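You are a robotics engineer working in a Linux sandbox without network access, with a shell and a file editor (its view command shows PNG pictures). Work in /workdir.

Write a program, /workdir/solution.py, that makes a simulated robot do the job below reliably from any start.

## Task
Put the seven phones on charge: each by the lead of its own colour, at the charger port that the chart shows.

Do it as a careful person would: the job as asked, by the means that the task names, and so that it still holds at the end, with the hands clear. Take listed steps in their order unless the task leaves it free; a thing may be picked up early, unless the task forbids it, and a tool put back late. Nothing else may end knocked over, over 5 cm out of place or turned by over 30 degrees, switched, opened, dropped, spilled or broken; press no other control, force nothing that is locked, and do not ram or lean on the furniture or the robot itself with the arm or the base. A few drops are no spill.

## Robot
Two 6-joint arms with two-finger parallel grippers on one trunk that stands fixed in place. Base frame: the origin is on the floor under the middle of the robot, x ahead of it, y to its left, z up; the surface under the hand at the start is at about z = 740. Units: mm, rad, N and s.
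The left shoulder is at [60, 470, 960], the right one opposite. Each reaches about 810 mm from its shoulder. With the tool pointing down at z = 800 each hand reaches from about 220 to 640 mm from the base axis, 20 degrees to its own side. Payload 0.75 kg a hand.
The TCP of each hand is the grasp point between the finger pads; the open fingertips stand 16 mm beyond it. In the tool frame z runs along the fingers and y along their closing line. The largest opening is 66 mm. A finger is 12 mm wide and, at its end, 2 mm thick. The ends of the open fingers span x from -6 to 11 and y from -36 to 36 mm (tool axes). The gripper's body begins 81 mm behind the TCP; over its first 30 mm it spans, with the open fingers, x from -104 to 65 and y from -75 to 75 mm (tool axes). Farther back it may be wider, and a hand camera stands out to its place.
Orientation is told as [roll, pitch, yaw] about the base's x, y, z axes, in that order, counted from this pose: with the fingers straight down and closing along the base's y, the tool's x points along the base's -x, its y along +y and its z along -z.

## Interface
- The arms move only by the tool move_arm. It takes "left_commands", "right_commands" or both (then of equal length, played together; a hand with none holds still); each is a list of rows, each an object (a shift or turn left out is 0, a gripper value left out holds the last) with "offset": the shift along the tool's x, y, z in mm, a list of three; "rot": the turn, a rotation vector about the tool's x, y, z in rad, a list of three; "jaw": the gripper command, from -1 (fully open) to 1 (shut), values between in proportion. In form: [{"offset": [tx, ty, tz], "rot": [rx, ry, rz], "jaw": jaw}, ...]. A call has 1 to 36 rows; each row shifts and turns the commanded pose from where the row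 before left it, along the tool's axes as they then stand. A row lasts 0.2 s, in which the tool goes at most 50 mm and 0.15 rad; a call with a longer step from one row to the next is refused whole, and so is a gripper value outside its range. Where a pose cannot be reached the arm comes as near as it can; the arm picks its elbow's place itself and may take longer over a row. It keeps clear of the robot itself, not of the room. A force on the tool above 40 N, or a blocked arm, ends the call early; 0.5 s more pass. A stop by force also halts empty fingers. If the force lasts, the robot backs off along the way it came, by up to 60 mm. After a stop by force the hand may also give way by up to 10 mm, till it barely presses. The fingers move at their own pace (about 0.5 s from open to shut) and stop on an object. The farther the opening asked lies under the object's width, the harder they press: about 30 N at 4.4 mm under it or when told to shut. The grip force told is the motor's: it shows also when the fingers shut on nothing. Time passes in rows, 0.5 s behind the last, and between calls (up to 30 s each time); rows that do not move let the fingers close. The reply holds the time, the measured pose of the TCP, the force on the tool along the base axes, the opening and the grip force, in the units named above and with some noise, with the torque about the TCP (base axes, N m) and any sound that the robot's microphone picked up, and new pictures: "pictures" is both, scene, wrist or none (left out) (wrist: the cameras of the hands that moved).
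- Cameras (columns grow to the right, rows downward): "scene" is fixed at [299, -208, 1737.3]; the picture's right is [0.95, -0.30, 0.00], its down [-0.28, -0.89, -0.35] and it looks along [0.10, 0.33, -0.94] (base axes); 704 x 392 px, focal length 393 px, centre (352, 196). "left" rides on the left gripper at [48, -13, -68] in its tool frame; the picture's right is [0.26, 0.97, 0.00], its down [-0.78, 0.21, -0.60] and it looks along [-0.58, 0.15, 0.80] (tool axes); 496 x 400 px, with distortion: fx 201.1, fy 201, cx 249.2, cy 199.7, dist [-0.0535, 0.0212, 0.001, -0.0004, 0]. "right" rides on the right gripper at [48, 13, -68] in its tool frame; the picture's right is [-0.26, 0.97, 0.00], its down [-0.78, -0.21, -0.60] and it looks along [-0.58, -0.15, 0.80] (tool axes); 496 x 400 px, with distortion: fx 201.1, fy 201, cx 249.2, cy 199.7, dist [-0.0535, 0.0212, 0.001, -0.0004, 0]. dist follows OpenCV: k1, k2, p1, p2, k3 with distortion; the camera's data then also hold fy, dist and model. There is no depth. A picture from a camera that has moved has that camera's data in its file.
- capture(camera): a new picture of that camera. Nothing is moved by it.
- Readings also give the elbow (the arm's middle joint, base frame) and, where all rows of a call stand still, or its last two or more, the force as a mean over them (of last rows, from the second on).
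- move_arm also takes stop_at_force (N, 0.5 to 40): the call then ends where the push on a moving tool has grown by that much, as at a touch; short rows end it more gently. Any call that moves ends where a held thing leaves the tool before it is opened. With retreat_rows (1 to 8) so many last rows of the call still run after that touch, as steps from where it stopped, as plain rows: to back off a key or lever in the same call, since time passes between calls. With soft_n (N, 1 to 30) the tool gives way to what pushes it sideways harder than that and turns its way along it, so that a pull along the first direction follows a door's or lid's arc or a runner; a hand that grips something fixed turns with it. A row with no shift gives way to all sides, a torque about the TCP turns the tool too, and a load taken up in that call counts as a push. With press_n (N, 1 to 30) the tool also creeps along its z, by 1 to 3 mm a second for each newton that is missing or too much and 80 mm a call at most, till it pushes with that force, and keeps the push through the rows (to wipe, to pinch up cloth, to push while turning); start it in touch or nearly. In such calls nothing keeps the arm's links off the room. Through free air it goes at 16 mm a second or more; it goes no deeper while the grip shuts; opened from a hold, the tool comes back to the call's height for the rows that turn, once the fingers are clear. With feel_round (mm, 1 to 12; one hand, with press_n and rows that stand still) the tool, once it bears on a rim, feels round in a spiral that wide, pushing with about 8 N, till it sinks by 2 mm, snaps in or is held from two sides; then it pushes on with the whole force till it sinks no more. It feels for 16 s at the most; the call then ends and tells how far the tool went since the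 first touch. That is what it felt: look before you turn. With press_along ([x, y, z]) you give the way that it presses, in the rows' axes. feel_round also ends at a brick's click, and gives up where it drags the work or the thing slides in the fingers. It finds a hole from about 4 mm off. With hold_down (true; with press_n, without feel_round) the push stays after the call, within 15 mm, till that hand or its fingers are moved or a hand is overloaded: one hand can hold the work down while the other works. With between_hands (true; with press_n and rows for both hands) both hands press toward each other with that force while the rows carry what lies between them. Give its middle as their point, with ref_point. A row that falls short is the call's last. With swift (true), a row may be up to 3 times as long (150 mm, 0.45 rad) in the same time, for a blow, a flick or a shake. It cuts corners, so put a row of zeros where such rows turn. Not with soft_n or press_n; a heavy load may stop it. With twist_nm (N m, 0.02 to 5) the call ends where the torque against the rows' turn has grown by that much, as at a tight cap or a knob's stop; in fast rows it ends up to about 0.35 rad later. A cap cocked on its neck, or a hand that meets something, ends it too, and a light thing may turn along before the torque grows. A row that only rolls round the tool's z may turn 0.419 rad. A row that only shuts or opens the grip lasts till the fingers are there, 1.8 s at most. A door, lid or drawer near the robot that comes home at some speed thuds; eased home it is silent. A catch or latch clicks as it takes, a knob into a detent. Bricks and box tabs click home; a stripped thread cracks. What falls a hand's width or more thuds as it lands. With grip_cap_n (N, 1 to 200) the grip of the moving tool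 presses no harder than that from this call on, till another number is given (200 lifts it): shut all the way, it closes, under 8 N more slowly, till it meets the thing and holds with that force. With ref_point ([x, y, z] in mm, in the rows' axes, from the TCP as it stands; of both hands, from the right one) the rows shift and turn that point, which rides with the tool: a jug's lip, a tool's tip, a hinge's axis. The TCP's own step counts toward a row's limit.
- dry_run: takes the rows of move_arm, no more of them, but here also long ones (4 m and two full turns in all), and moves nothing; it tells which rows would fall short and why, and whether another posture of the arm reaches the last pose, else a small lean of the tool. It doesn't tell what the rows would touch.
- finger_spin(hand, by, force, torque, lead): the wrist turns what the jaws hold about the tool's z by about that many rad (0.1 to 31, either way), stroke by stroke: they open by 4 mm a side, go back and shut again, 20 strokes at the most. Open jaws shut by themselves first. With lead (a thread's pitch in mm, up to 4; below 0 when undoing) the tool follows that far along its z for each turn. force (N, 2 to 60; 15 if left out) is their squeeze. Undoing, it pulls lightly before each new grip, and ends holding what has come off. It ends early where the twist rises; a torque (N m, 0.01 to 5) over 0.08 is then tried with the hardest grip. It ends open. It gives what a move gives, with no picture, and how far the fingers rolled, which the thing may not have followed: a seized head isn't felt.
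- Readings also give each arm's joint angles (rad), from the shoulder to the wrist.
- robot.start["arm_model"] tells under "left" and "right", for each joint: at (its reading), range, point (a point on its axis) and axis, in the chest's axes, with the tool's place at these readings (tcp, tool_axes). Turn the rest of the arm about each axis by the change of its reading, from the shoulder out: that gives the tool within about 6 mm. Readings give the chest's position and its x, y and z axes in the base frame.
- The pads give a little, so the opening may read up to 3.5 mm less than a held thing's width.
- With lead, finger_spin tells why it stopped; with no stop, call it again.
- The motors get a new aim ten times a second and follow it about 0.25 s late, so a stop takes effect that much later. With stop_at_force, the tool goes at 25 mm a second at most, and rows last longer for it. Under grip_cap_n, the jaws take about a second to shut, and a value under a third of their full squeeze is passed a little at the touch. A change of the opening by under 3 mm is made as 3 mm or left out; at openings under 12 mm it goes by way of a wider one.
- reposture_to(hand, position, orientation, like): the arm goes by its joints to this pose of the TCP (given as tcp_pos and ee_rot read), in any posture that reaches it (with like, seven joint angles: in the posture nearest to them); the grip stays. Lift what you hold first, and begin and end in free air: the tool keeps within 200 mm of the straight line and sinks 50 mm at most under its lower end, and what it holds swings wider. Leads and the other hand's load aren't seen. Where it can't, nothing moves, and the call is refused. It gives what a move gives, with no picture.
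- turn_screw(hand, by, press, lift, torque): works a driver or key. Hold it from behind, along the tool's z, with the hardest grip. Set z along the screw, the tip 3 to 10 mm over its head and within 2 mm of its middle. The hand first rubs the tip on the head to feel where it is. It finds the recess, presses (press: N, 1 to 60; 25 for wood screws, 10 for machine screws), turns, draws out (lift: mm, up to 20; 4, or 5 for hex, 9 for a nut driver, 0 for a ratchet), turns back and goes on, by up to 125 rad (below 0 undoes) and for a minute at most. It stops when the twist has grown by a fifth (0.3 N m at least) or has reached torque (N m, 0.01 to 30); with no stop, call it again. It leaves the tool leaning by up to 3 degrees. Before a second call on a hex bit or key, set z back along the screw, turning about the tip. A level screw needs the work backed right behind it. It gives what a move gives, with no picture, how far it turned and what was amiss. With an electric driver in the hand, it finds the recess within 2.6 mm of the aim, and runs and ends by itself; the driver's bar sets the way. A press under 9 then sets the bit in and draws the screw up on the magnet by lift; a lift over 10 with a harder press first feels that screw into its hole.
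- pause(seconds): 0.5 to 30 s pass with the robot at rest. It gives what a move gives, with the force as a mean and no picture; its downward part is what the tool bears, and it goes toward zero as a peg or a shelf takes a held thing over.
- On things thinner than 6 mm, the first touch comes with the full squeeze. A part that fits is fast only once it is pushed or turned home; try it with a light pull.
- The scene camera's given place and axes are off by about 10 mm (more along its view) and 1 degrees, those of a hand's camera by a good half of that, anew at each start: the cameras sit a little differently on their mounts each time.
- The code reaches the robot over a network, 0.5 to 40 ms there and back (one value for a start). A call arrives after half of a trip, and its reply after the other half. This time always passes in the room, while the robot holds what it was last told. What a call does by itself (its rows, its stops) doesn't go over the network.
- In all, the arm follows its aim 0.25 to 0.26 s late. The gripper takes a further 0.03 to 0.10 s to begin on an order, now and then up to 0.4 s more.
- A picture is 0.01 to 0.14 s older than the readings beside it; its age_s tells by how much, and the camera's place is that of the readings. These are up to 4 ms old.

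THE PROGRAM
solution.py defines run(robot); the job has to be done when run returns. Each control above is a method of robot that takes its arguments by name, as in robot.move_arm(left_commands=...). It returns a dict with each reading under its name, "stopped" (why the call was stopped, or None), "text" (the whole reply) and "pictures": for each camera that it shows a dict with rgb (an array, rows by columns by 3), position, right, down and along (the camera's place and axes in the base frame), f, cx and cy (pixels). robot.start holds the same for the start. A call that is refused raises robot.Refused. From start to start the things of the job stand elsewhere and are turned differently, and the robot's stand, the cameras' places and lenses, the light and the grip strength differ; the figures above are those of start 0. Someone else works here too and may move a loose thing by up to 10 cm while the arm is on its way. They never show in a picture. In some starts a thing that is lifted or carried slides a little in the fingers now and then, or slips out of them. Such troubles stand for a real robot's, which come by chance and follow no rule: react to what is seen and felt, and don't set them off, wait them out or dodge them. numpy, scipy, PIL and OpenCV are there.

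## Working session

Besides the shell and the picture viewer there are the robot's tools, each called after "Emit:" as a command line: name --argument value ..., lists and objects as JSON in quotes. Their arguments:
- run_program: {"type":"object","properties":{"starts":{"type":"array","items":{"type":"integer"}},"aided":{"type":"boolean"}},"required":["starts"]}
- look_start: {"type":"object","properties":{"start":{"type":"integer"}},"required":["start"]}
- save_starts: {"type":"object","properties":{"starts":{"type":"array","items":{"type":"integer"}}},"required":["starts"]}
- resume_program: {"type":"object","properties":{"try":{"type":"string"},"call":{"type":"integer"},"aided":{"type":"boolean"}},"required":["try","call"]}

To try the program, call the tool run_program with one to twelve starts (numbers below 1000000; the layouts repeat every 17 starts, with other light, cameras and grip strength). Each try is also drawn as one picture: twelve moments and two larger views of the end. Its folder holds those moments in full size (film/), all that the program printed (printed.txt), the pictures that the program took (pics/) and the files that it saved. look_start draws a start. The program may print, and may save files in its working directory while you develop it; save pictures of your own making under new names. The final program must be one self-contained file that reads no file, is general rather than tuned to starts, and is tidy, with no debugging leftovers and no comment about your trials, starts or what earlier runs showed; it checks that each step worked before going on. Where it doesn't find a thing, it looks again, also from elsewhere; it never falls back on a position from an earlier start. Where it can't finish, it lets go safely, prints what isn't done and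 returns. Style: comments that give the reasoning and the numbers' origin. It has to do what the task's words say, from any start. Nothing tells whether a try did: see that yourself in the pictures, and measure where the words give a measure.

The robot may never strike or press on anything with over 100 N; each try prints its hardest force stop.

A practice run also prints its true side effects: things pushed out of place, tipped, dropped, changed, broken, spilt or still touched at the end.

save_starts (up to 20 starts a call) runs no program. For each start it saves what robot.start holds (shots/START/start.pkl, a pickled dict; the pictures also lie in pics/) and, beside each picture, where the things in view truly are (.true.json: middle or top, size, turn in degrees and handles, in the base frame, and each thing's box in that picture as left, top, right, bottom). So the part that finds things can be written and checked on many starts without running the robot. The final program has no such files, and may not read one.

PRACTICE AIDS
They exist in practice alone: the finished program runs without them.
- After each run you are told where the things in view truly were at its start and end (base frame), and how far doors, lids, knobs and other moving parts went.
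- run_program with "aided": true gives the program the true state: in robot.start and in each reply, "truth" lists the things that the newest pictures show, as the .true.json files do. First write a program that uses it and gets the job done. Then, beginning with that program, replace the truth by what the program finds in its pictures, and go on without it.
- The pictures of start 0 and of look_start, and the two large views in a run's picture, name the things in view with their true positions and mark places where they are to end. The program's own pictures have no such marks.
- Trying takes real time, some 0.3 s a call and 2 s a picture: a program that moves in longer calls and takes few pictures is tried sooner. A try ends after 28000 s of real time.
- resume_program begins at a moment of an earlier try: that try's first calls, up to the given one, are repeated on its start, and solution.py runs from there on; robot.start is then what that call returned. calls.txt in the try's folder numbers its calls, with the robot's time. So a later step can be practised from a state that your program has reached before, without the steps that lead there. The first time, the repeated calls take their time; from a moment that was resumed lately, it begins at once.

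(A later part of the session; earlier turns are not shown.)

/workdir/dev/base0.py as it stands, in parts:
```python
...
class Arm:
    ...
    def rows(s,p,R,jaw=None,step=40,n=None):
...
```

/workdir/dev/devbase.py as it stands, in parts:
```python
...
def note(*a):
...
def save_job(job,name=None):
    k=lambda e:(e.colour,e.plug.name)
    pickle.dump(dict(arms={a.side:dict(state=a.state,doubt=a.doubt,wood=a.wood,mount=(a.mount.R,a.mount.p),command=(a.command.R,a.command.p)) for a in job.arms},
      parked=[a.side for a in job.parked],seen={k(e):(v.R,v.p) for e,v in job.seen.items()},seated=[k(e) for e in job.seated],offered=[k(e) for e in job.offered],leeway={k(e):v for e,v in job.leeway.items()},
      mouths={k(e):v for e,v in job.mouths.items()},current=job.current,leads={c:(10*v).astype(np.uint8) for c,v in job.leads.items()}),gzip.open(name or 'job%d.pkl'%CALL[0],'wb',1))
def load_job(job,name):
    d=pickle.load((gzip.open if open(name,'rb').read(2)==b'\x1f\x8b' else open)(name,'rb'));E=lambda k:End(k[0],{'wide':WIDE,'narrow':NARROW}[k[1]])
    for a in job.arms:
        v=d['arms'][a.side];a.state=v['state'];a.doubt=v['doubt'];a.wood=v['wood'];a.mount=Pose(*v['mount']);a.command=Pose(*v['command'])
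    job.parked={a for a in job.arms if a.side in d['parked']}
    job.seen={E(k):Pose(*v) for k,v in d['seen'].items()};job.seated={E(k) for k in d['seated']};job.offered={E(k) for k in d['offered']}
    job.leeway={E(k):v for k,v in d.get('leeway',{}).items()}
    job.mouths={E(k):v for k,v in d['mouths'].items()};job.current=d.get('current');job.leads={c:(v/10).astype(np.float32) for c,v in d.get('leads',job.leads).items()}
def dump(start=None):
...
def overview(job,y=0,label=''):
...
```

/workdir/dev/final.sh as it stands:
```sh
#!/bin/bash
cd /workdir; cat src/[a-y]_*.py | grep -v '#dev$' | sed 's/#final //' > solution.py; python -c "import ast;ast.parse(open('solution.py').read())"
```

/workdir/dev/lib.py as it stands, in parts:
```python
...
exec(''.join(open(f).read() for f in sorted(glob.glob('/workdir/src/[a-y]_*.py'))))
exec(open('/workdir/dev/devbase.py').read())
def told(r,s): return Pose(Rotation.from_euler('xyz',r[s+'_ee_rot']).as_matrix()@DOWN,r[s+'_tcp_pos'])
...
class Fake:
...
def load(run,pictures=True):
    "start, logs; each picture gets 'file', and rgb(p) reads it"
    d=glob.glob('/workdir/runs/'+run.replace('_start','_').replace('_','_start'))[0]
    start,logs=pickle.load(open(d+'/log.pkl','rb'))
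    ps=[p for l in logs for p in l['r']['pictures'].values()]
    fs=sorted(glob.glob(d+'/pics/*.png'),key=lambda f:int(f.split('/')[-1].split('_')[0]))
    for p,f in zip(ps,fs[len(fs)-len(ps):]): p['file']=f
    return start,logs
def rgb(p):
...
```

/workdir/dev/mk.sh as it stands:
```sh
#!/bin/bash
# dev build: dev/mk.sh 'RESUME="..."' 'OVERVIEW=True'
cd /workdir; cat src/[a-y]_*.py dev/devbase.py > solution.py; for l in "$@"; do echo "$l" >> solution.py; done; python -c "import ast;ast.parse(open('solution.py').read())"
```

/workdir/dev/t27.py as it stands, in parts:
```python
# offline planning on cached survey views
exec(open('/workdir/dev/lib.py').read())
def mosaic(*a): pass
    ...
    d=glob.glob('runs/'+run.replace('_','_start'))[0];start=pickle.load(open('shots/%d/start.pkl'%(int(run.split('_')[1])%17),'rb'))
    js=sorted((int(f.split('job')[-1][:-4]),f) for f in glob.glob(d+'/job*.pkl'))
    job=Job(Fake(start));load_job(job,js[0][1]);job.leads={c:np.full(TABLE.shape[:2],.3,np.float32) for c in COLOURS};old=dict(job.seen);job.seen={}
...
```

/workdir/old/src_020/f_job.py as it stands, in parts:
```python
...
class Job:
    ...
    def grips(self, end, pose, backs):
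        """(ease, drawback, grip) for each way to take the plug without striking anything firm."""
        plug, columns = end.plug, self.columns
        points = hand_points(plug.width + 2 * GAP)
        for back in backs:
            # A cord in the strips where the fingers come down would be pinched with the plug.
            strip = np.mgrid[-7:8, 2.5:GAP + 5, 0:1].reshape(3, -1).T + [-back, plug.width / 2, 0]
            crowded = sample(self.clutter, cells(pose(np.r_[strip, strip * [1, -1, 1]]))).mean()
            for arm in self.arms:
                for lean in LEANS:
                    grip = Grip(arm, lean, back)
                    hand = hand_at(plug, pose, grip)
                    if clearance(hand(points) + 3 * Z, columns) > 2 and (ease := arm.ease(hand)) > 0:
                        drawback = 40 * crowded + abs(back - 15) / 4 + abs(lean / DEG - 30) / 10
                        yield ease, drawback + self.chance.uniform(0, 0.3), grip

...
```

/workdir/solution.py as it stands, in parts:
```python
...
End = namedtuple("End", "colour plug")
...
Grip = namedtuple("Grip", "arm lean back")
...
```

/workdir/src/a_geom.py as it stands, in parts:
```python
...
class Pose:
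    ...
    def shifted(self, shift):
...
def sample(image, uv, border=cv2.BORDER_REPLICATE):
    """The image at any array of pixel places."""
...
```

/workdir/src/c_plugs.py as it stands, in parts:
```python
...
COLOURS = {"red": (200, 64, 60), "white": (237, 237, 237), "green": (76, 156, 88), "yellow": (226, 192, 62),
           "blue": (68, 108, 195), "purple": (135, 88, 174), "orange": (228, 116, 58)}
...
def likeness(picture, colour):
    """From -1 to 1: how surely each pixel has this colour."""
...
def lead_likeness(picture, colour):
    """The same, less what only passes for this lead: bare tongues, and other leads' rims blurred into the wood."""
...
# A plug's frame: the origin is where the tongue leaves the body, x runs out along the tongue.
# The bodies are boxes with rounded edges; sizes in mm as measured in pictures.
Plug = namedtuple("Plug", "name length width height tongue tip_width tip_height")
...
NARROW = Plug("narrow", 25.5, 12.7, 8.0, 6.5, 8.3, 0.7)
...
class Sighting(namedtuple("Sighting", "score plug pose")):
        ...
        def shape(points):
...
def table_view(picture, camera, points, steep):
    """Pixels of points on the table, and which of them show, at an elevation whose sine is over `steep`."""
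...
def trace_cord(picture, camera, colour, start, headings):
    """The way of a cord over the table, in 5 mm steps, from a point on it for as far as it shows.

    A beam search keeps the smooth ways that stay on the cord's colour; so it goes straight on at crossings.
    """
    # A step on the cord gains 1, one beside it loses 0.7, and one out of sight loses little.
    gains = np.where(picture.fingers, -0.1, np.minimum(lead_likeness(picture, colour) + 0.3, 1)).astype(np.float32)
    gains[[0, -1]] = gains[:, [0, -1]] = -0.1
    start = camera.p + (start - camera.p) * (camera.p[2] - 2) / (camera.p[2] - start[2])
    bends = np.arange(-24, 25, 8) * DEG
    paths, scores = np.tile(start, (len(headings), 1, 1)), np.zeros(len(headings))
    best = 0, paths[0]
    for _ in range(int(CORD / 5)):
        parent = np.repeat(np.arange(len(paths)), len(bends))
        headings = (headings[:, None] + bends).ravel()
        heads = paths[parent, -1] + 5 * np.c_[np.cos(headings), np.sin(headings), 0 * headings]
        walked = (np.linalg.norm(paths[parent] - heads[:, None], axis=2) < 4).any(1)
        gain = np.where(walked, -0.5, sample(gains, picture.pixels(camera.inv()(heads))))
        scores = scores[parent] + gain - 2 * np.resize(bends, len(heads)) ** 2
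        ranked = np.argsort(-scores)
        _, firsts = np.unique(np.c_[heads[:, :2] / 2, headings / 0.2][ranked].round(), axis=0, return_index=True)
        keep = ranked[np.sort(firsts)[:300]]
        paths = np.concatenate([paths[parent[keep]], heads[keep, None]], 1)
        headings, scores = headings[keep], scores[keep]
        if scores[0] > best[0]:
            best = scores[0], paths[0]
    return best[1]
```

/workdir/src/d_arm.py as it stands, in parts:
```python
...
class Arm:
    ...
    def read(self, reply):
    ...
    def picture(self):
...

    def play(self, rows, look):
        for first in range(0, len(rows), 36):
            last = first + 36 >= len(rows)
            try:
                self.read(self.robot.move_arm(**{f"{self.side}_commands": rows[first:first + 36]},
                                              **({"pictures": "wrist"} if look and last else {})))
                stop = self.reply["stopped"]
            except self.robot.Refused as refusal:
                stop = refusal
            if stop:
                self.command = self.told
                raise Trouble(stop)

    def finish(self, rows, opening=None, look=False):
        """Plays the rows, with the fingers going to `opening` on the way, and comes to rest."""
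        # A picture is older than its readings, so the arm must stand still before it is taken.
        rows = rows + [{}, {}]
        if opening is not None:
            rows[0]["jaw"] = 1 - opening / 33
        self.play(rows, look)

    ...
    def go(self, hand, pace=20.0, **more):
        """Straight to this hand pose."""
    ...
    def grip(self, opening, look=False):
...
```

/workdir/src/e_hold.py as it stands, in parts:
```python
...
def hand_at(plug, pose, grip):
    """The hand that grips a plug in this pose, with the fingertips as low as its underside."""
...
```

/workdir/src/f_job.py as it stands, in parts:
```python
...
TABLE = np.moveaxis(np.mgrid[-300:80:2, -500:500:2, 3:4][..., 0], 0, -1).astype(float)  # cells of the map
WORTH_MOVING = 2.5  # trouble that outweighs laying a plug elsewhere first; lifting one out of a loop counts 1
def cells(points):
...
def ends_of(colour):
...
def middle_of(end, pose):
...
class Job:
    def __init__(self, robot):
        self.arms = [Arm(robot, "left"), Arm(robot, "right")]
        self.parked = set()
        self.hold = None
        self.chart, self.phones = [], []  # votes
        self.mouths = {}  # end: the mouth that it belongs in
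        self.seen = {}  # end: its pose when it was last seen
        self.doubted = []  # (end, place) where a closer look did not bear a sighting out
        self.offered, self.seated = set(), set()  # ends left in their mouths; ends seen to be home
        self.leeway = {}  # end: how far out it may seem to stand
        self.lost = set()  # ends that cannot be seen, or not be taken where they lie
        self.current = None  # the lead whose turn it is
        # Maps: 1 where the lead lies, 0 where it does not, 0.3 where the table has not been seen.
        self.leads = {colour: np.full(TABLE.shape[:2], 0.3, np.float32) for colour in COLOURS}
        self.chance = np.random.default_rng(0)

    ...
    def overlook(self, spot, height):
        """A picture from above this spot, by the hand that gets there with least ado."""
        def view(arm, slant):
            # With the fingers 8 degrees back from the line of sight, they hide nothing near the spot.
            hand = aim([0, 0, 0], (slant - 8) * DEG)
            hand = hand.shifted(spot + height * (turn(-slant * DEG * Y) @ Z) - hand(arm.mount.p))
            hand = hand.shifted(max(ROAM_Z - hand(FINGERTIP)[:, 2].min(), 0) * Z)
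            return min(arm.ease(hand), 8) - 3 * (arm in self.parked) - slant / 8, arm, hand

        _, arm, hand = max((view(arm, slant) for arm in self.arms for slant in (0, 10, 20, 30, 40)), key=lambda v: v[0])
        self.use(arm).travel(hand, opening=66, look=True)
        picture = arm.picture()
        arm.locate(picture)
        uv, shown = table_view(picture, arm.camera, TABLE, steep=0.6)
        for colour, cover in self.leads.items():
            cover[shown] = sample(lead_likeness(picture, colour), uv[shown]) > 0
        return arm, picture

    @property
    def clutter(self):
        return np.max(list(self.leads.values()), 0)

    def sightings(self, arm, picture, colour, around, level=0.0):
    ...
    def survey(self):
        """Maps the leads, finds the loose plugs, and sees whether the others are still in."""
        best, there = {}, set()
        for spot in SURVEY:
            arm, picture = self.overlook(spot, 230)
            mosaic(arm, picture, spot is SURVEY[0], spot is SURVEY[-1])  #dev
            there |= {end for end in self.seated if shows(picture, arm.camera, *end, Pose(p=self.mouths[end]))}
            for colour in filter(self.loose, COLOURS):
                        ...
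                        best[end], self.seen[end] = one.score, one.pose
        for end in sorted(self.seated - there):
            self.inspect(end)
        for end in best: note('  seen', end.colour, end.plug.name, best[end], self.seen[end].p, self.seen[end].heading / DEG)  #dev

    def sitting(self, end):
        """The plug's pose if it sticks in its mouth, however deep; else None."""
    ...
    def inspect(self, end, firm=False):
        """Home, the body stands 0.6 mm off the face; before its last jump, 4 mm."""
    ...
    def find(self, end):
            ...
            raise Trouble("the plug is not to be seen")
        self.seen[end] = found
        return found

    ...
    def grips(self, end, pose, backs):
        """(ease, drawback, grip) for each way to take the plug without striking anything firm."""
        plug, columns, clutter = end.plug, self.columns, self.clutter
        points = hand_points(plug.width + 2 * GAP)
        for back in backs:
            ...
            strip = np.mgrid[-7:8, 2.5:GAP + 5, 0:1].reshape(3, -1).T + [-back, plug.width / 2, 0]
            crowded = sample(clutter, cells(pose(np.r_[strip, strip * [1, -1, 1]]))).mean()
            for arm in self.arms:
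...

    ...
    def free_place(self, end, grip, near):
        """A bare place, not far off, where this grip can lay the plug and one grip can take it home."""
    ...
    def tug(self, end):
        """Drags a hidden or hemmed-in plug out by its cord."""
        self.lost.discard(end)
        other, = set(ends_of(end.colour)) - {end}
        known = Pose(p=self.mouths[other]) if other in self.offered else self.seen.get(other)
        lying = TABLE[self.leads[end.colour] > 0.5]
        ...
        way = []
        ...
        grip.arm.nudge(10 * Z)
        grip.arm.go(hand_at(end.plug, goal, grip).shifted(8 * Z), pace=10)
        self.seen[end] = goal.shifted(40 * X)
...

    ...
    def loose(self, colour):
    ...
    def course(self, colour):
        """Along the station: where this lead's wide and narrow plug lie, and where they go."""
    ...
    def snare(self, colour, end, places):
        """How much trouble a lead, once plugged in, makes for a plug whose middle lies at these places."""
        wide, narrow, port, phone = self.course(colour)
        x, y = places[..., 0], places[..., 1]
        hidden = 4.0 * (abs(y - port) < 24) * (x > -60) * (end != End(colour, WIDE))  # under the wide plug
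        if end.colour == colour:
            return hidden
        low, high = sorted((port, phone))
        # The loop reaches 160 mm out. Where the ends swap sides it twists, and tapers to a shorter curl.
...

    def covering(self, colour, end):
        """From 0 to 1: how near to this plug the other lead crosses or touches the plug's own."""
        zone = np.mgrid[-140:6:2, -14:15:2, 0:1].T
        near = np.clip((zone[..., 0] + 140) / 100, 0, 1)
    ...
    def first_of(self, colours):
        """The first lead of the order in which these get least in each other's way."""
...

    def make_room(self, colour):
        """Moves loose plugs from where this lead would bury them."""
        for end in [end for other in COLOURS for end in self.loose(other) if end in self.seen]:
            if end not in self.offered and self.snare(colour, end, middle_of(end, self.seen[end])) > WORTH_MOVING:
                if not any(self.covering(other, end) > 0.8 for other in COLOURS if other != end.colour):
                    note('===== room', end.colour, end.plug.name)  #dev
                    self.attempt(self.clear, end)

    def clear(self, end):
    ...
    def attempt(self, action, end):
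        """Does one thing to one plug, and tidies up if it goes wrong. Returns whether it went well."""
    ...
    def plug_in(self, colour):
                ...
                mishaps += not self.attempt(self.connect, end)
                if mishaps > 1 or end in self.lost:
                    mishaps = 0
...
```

View /workdir/v/a.png

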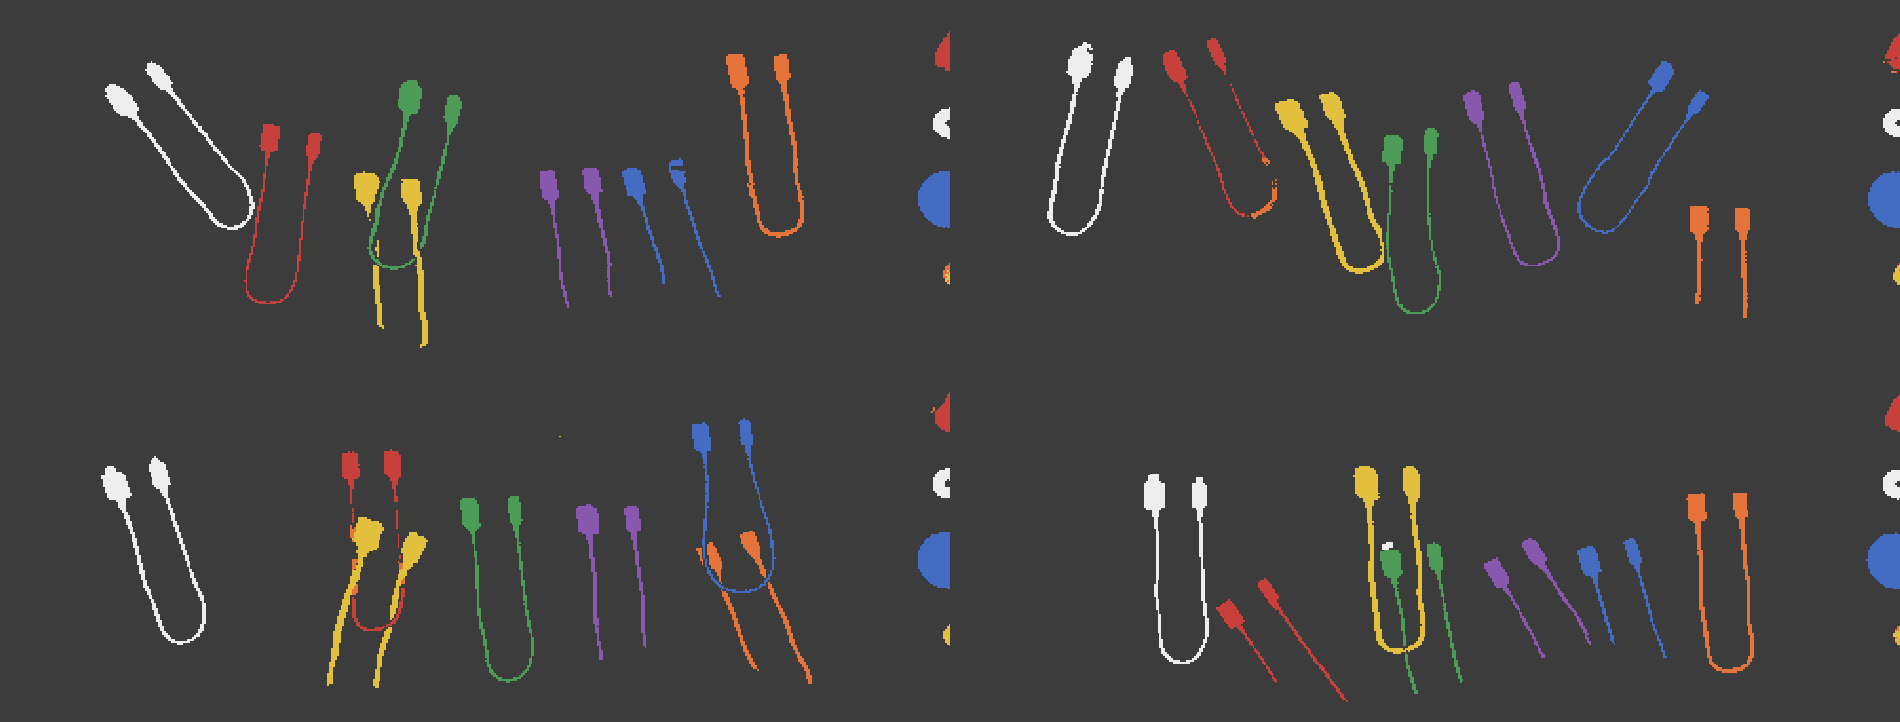

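```bash
cd /workdir; python - <<'E'
s=open('src/c_plugs.py').read()
s=s.replace('''    # A step on the cord gains 1, one beside it loses 0.7, and one out of sight loses little.
    gains = np.where(picture.fingers, -0.1, np.minimum(lead_likeness(picture, colour) + 0.3, 1)).astype(np.float32)
''','''    # A step on the cord gains 1, one on bare wood loses 0.7, and one where it may be hidden loses little.
    hidden = picture.fingers | (np.max([likeness(picture, other) for other in COLOURS], 0) > 0)
    gains = np.clip(lead_likeness(picture, colour) + 0.3, np.where(hidden, -0.1, -0.7), 1).astype(np.float32)
''')
open('src/c_plugs.py','w').write(s)
s=open('src/f_job.py').read()
s=s.replace('''        # Maps: 1 where the lead lies, 0 where it does not, 0.3 where the table has not been seen.
        self.leads = {colour: np.full(TABLE.shape[:2], 0.3, np.float32) for colour in COLOURS}
''','''        # Maps of all leads and of each: 1 where it lies, 0 where it does not, 0.3 where nothing was seen.
        self.clutter = np.full(TABLE.shape[:2], 0.3, np.float32)
        self.leads = {colour: self.clutter.copy() for colour in COLOURS}
''')
s=s.replace('''        return arm, picture

    @property
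    def clutter(self):
        return np.max(list(self.leads.values()), 0)
''','''        self.clutter[shown] = np.max([sample(likeness(picture, colour), uv[shown]) for colour in COLOURS], 0) > 0
        return arm, picture
''')
s=s.replace('''        plug, columns, clutter = end.plug, self.columns, self.clutter
''','''        plug, columns = end.plug, self.columns
''').replace("crowded = sample(clutter, cells(pose(np.r_","crowded = sample(self.clutter, cells(pose(np.r_")
s=s.replace('''        zone = np.mgrid[-140:6:2''','''        if min(abs(y - self.seen[end].p[1]) for y in self.course(colour)[:2]) > 150:
            return 0.0  # too far off; what shows of its colour here is a blend of others
        zone = np.mgrid[-140:6:2''')
s=s.replace('''        for end in sorted(self.seated - there):
            self.inspect(end)
''','''        for end in sorted(self.seated - there):
            self.inspect(end)
        for end in sorted(self.mouths.keys() - self.seen.keys() - self.lost):
            self.attempt(self.find, end)
''')
s=s.replace('''        self.seen[end] = found
''','''        self.lost.discard(end)
        self.seen[end] = found
''')
s=s.replace('''        for end in [end for other in COLOURS for end in self.loose(other) if end in self.seen]:
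            if end not in self.offered and self.snare(colour, end, middle_of(end, self.seen[end])) > WORTH_MOVING:
                if not any(self.covering(other, end) > 0.8 for other in COLOURS if other != end.colour):
                    note('===== room', end.colour, end.plug.name)  #dev
                    self.attempt(self.clear, end)
''','''        for end in sorted(self.seen.keys() - self.offered - {self.sequence(colour)[0]}):
            if (self.snare(colour, end, middle_of(end, self.seen[end])) > WORTH_MOVING
                    and all(self.covering(other, end) < 0.8 for other in COLOURS if other != end.colour)):
                save_job(self); note('===== room', end.colour, end.plug.name)  #dev
                self.attempt(self.clear, end)
                overview(self, self.seen[end].p[1], 'room ' + end.colour + ' ' + end.plug.name)  #dev
''')
s=s.replace('''        wide, narrow, port, phone = self.course(colour)
        # Carried past its own lead's other plug, a plug twists the loop. Where that can't be
        # helped the wide one goes first, so that the phone's cord ends up on top of it.
        swap = (wide - narrow) * (port - narrow) < 0 < (wide - narrow) * (port - phone)
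        for end in ends_of(colour)[::-1 if swap else 1]:
''','''        for end in self.sequence(colour):
''')
s=s.replace('''    def make_room(self, colour):''','''    def sequence(self, colour):
        """The order of a lead's two ends."""
        wide, narrow, port, phone = self.course(colour)
        # Carried past its own lead's other plug, a plug twists the loop. Where that can't be
        # helped the wide one goes first, so that the phone's cord ends up on top of it.
        swap = (wide - narrow) * (port - narrow) < 0 < (wide - narrow) * (port - phone)
        return ends_of(colour)[::-1 if swap else 1]

    def make_room(self, colour):''')
s=s.replace("                if mishaps > 1 or end in self.lost:","                if end not in self.offered and (mishaps > 1 or end in self.lost):")
s=s.replace("        grip.arm.go(hand_at(end.plug, goal, grip).shifted(8 * Z), pace=10)","        # The joints' friction reads as up to 15 N; much more than that means that the plug is snagged.\n        grip.arm.go(hand_at(end.plug, goal, grip).shifted(8 * Z), pace=5, stop_at_force=25)")
open('src/f_job.py','w').write(s)
s=open('src/d_arm.py').read()
s=s.replace('''    def play(self, rows, look):
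        for first in range(0, len(rows), 36):
            last = first + 36 >= len(rows)
            try:
                self.read(self.robot.move_arm(**{f"{self.side}_commands": rows[first:first + 36]},
                                              **({"pictures": "wrist"} if look and last else {})))''','''    def play(self, rows, look, **options):
        for first in range(0, len(rows), 36):
            if look and first + 36 >= len(rows):
                options["pictures"] = "wrist"
            try:
                self.read(self.robot.move_arm(**{f"{self.side}_commands": rows[first:first + 36]}, **options))''')
s=s.replace("def finish(self, rows, opening=None, look=False):","def finish(self, rows, opening=None, look=False, **options):").replace("self.play(rows, look)","self.play(rows, look, **options)")
open('src/d_arm.py','w').write(s)
s=open('dev/devbase.py').read()
s=s.replace("current=job.current,","current=job.current,clutter=job.clutter.astype(np.float16),").replace("job.current=d.get('current');","job.clutter=d['clutter'].astype(np.float32);job.current=d.get('current');")
open('dev/devbase.py','w').write(s)
E
cat > dev/fake.py <<'E'
# smoke test: runs the handling code against an ideal arm with canned pictures
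exec(open('/workdir/dev/lib.py').read())
os.makedirs('/tmp/smoke',exist_ok=True)
run,call=sys.argv[1].split(':');start,logs=load(run);d=glob.glob('/workdir/runs/'+run.replace('_','_start'))[0]
js=sorted((int(f.split('job')[-1][:-4]),f) for f in glob.glob(d+'/job*.pkl'));n,f=[j for j in js if j[0]>=int(call)][0]
job=Job(Fake(start));load_job(job,f);l=logs[n-1];side=list(l['r']['pictures'])[0];arm=job.arms[side=='right'];arm.q=None;arm.read(l['r']);rgb(l['r']['pictures'][side]);p=arm.picture()
os.chdir('/tmp/smoke')
uv, shown = table_view(p, arm.camera, TABLE, steep=0.6)
for colour, cover in job.leads.items(): cover[shown] = sample(lead_likeness(p, colour), uv[shown]) > 0
job.overlook=lambda *a:(arm,p)
for a in job.arms: a.play=lambda rows,look,**o: print('play',len(rows),o)
e=End(sys.argv[2],NARROW);t=time.time();job.tug(e);print(time.time()-t)
job.current='blue';print(job.free_place(e,Grip(arm,.5,15),np.array([-20,0,0])).p,time.time()-t)
print(job.first_of([c for c in COLOURS if job.loose(c)]),job.sequence('red'));job.make_room('orange')
E
python dev/fake.py 020_4:560 green; python dev/fake.py 020_6:200 red
```

```text
  tug 79 [-21.48 -49.05   2.  ] 54.00 [-131.48  -49.05    2.  ] right 35.00
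play 14 {}
play 20 {}
play 6 {}
play 28 {}
  down 8 [-118.43 -130.89  203.83  -18.83   33.64  -52.  ] [ 0.5  0.2 -0.4]
play 25 {}
  down 4 [-118.43 -130.89  203.83  -18.83   33.64  -52.  ] [ 0.5  0.2 -0.4]
play 24 {}
  down 0.70 [-118.43 -130.89  203.83  -18.83   33.64  -52.  ] [ 0.5  0.2 -0.4]
play 3 {}
  shut 65.90 0.00 [-118.43 -130.89  203.83  -18.83   33.64  -52.  ]
play 4 {}
play 145 {'stop_at_force': 25}
play 3 {}
play 6 {}
1.4424736499786377
  place [-180.  -40.    4.] 0.00 0.20 164.92
[-180.  -40.    4.] 1.4912760257720947
order green orange 0.00 []
green [End(colour='red', plug=Plug(name='wide', length=27.3, width=16.4, height=8.75, tongue=9.0, tip_width=12.0, tip_height=2.7)), End(colour='red', plug=Plug(name='narrow', length=25.5, width=12.7, height=8.0, tongue=6.5, tip_width=8.3, tip_height=0.7))]
  tug 79 [-38.09  46.32   2.  ] 62.00 [-148.09   46.32    2.  ] left 30.00
play 15 {}
play 6 {}
play 26 {}
  down 8 [  3.75 121.14 220.34 -20.73  34.67 -59.62] [-8.6  5.5 -3. ]
play 25 {}
  down 4 [  3.75 121.14 220.34 -20.73  34.67 -59.62] [-8.6  5.5 -3. ]
play 25 {}
  down 0.70 [  3.75 121.14 220.34 -20.73  34.67 -59.62] [-8.6  5.5 -3. ]
play 3 {}
  shut 65.90 0.00 [  3.75 121.14 220.34 -20.73  34.67 -59.62]
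play 4 {}
play 142 {'stop_at_force': 25}
play 3 {}
play 6 {}
1.3364298343658447
  place [-100.   90.    4.] 0.00 0.00 120.42
[-100.   90.    4.] 1.3870646953582764
order red white green purple blue orange 0.65 [('bo', 0.6)]
red [End(colour='red', plug=Plug(name='wide', length=27.3, width=16.4, height=8.75, tongue=9.0, tip_width=12.0, tip_height=2.7)), End(colour='red', plug=Plug(name='narrow', length=25.5, width=12.7, height=8.0, tongue=6.5, tip_width=8.3, tip_height=0.7))]
===== room blue wide
TROUBLE the plug is not to be seen
The wide blue plug: the plug is not to be seen.
```

```bash
cd /workdir
dev/final.sh && dev/mk.sh OVERVIEW=True CAP=950
```

```text
(no output)
```

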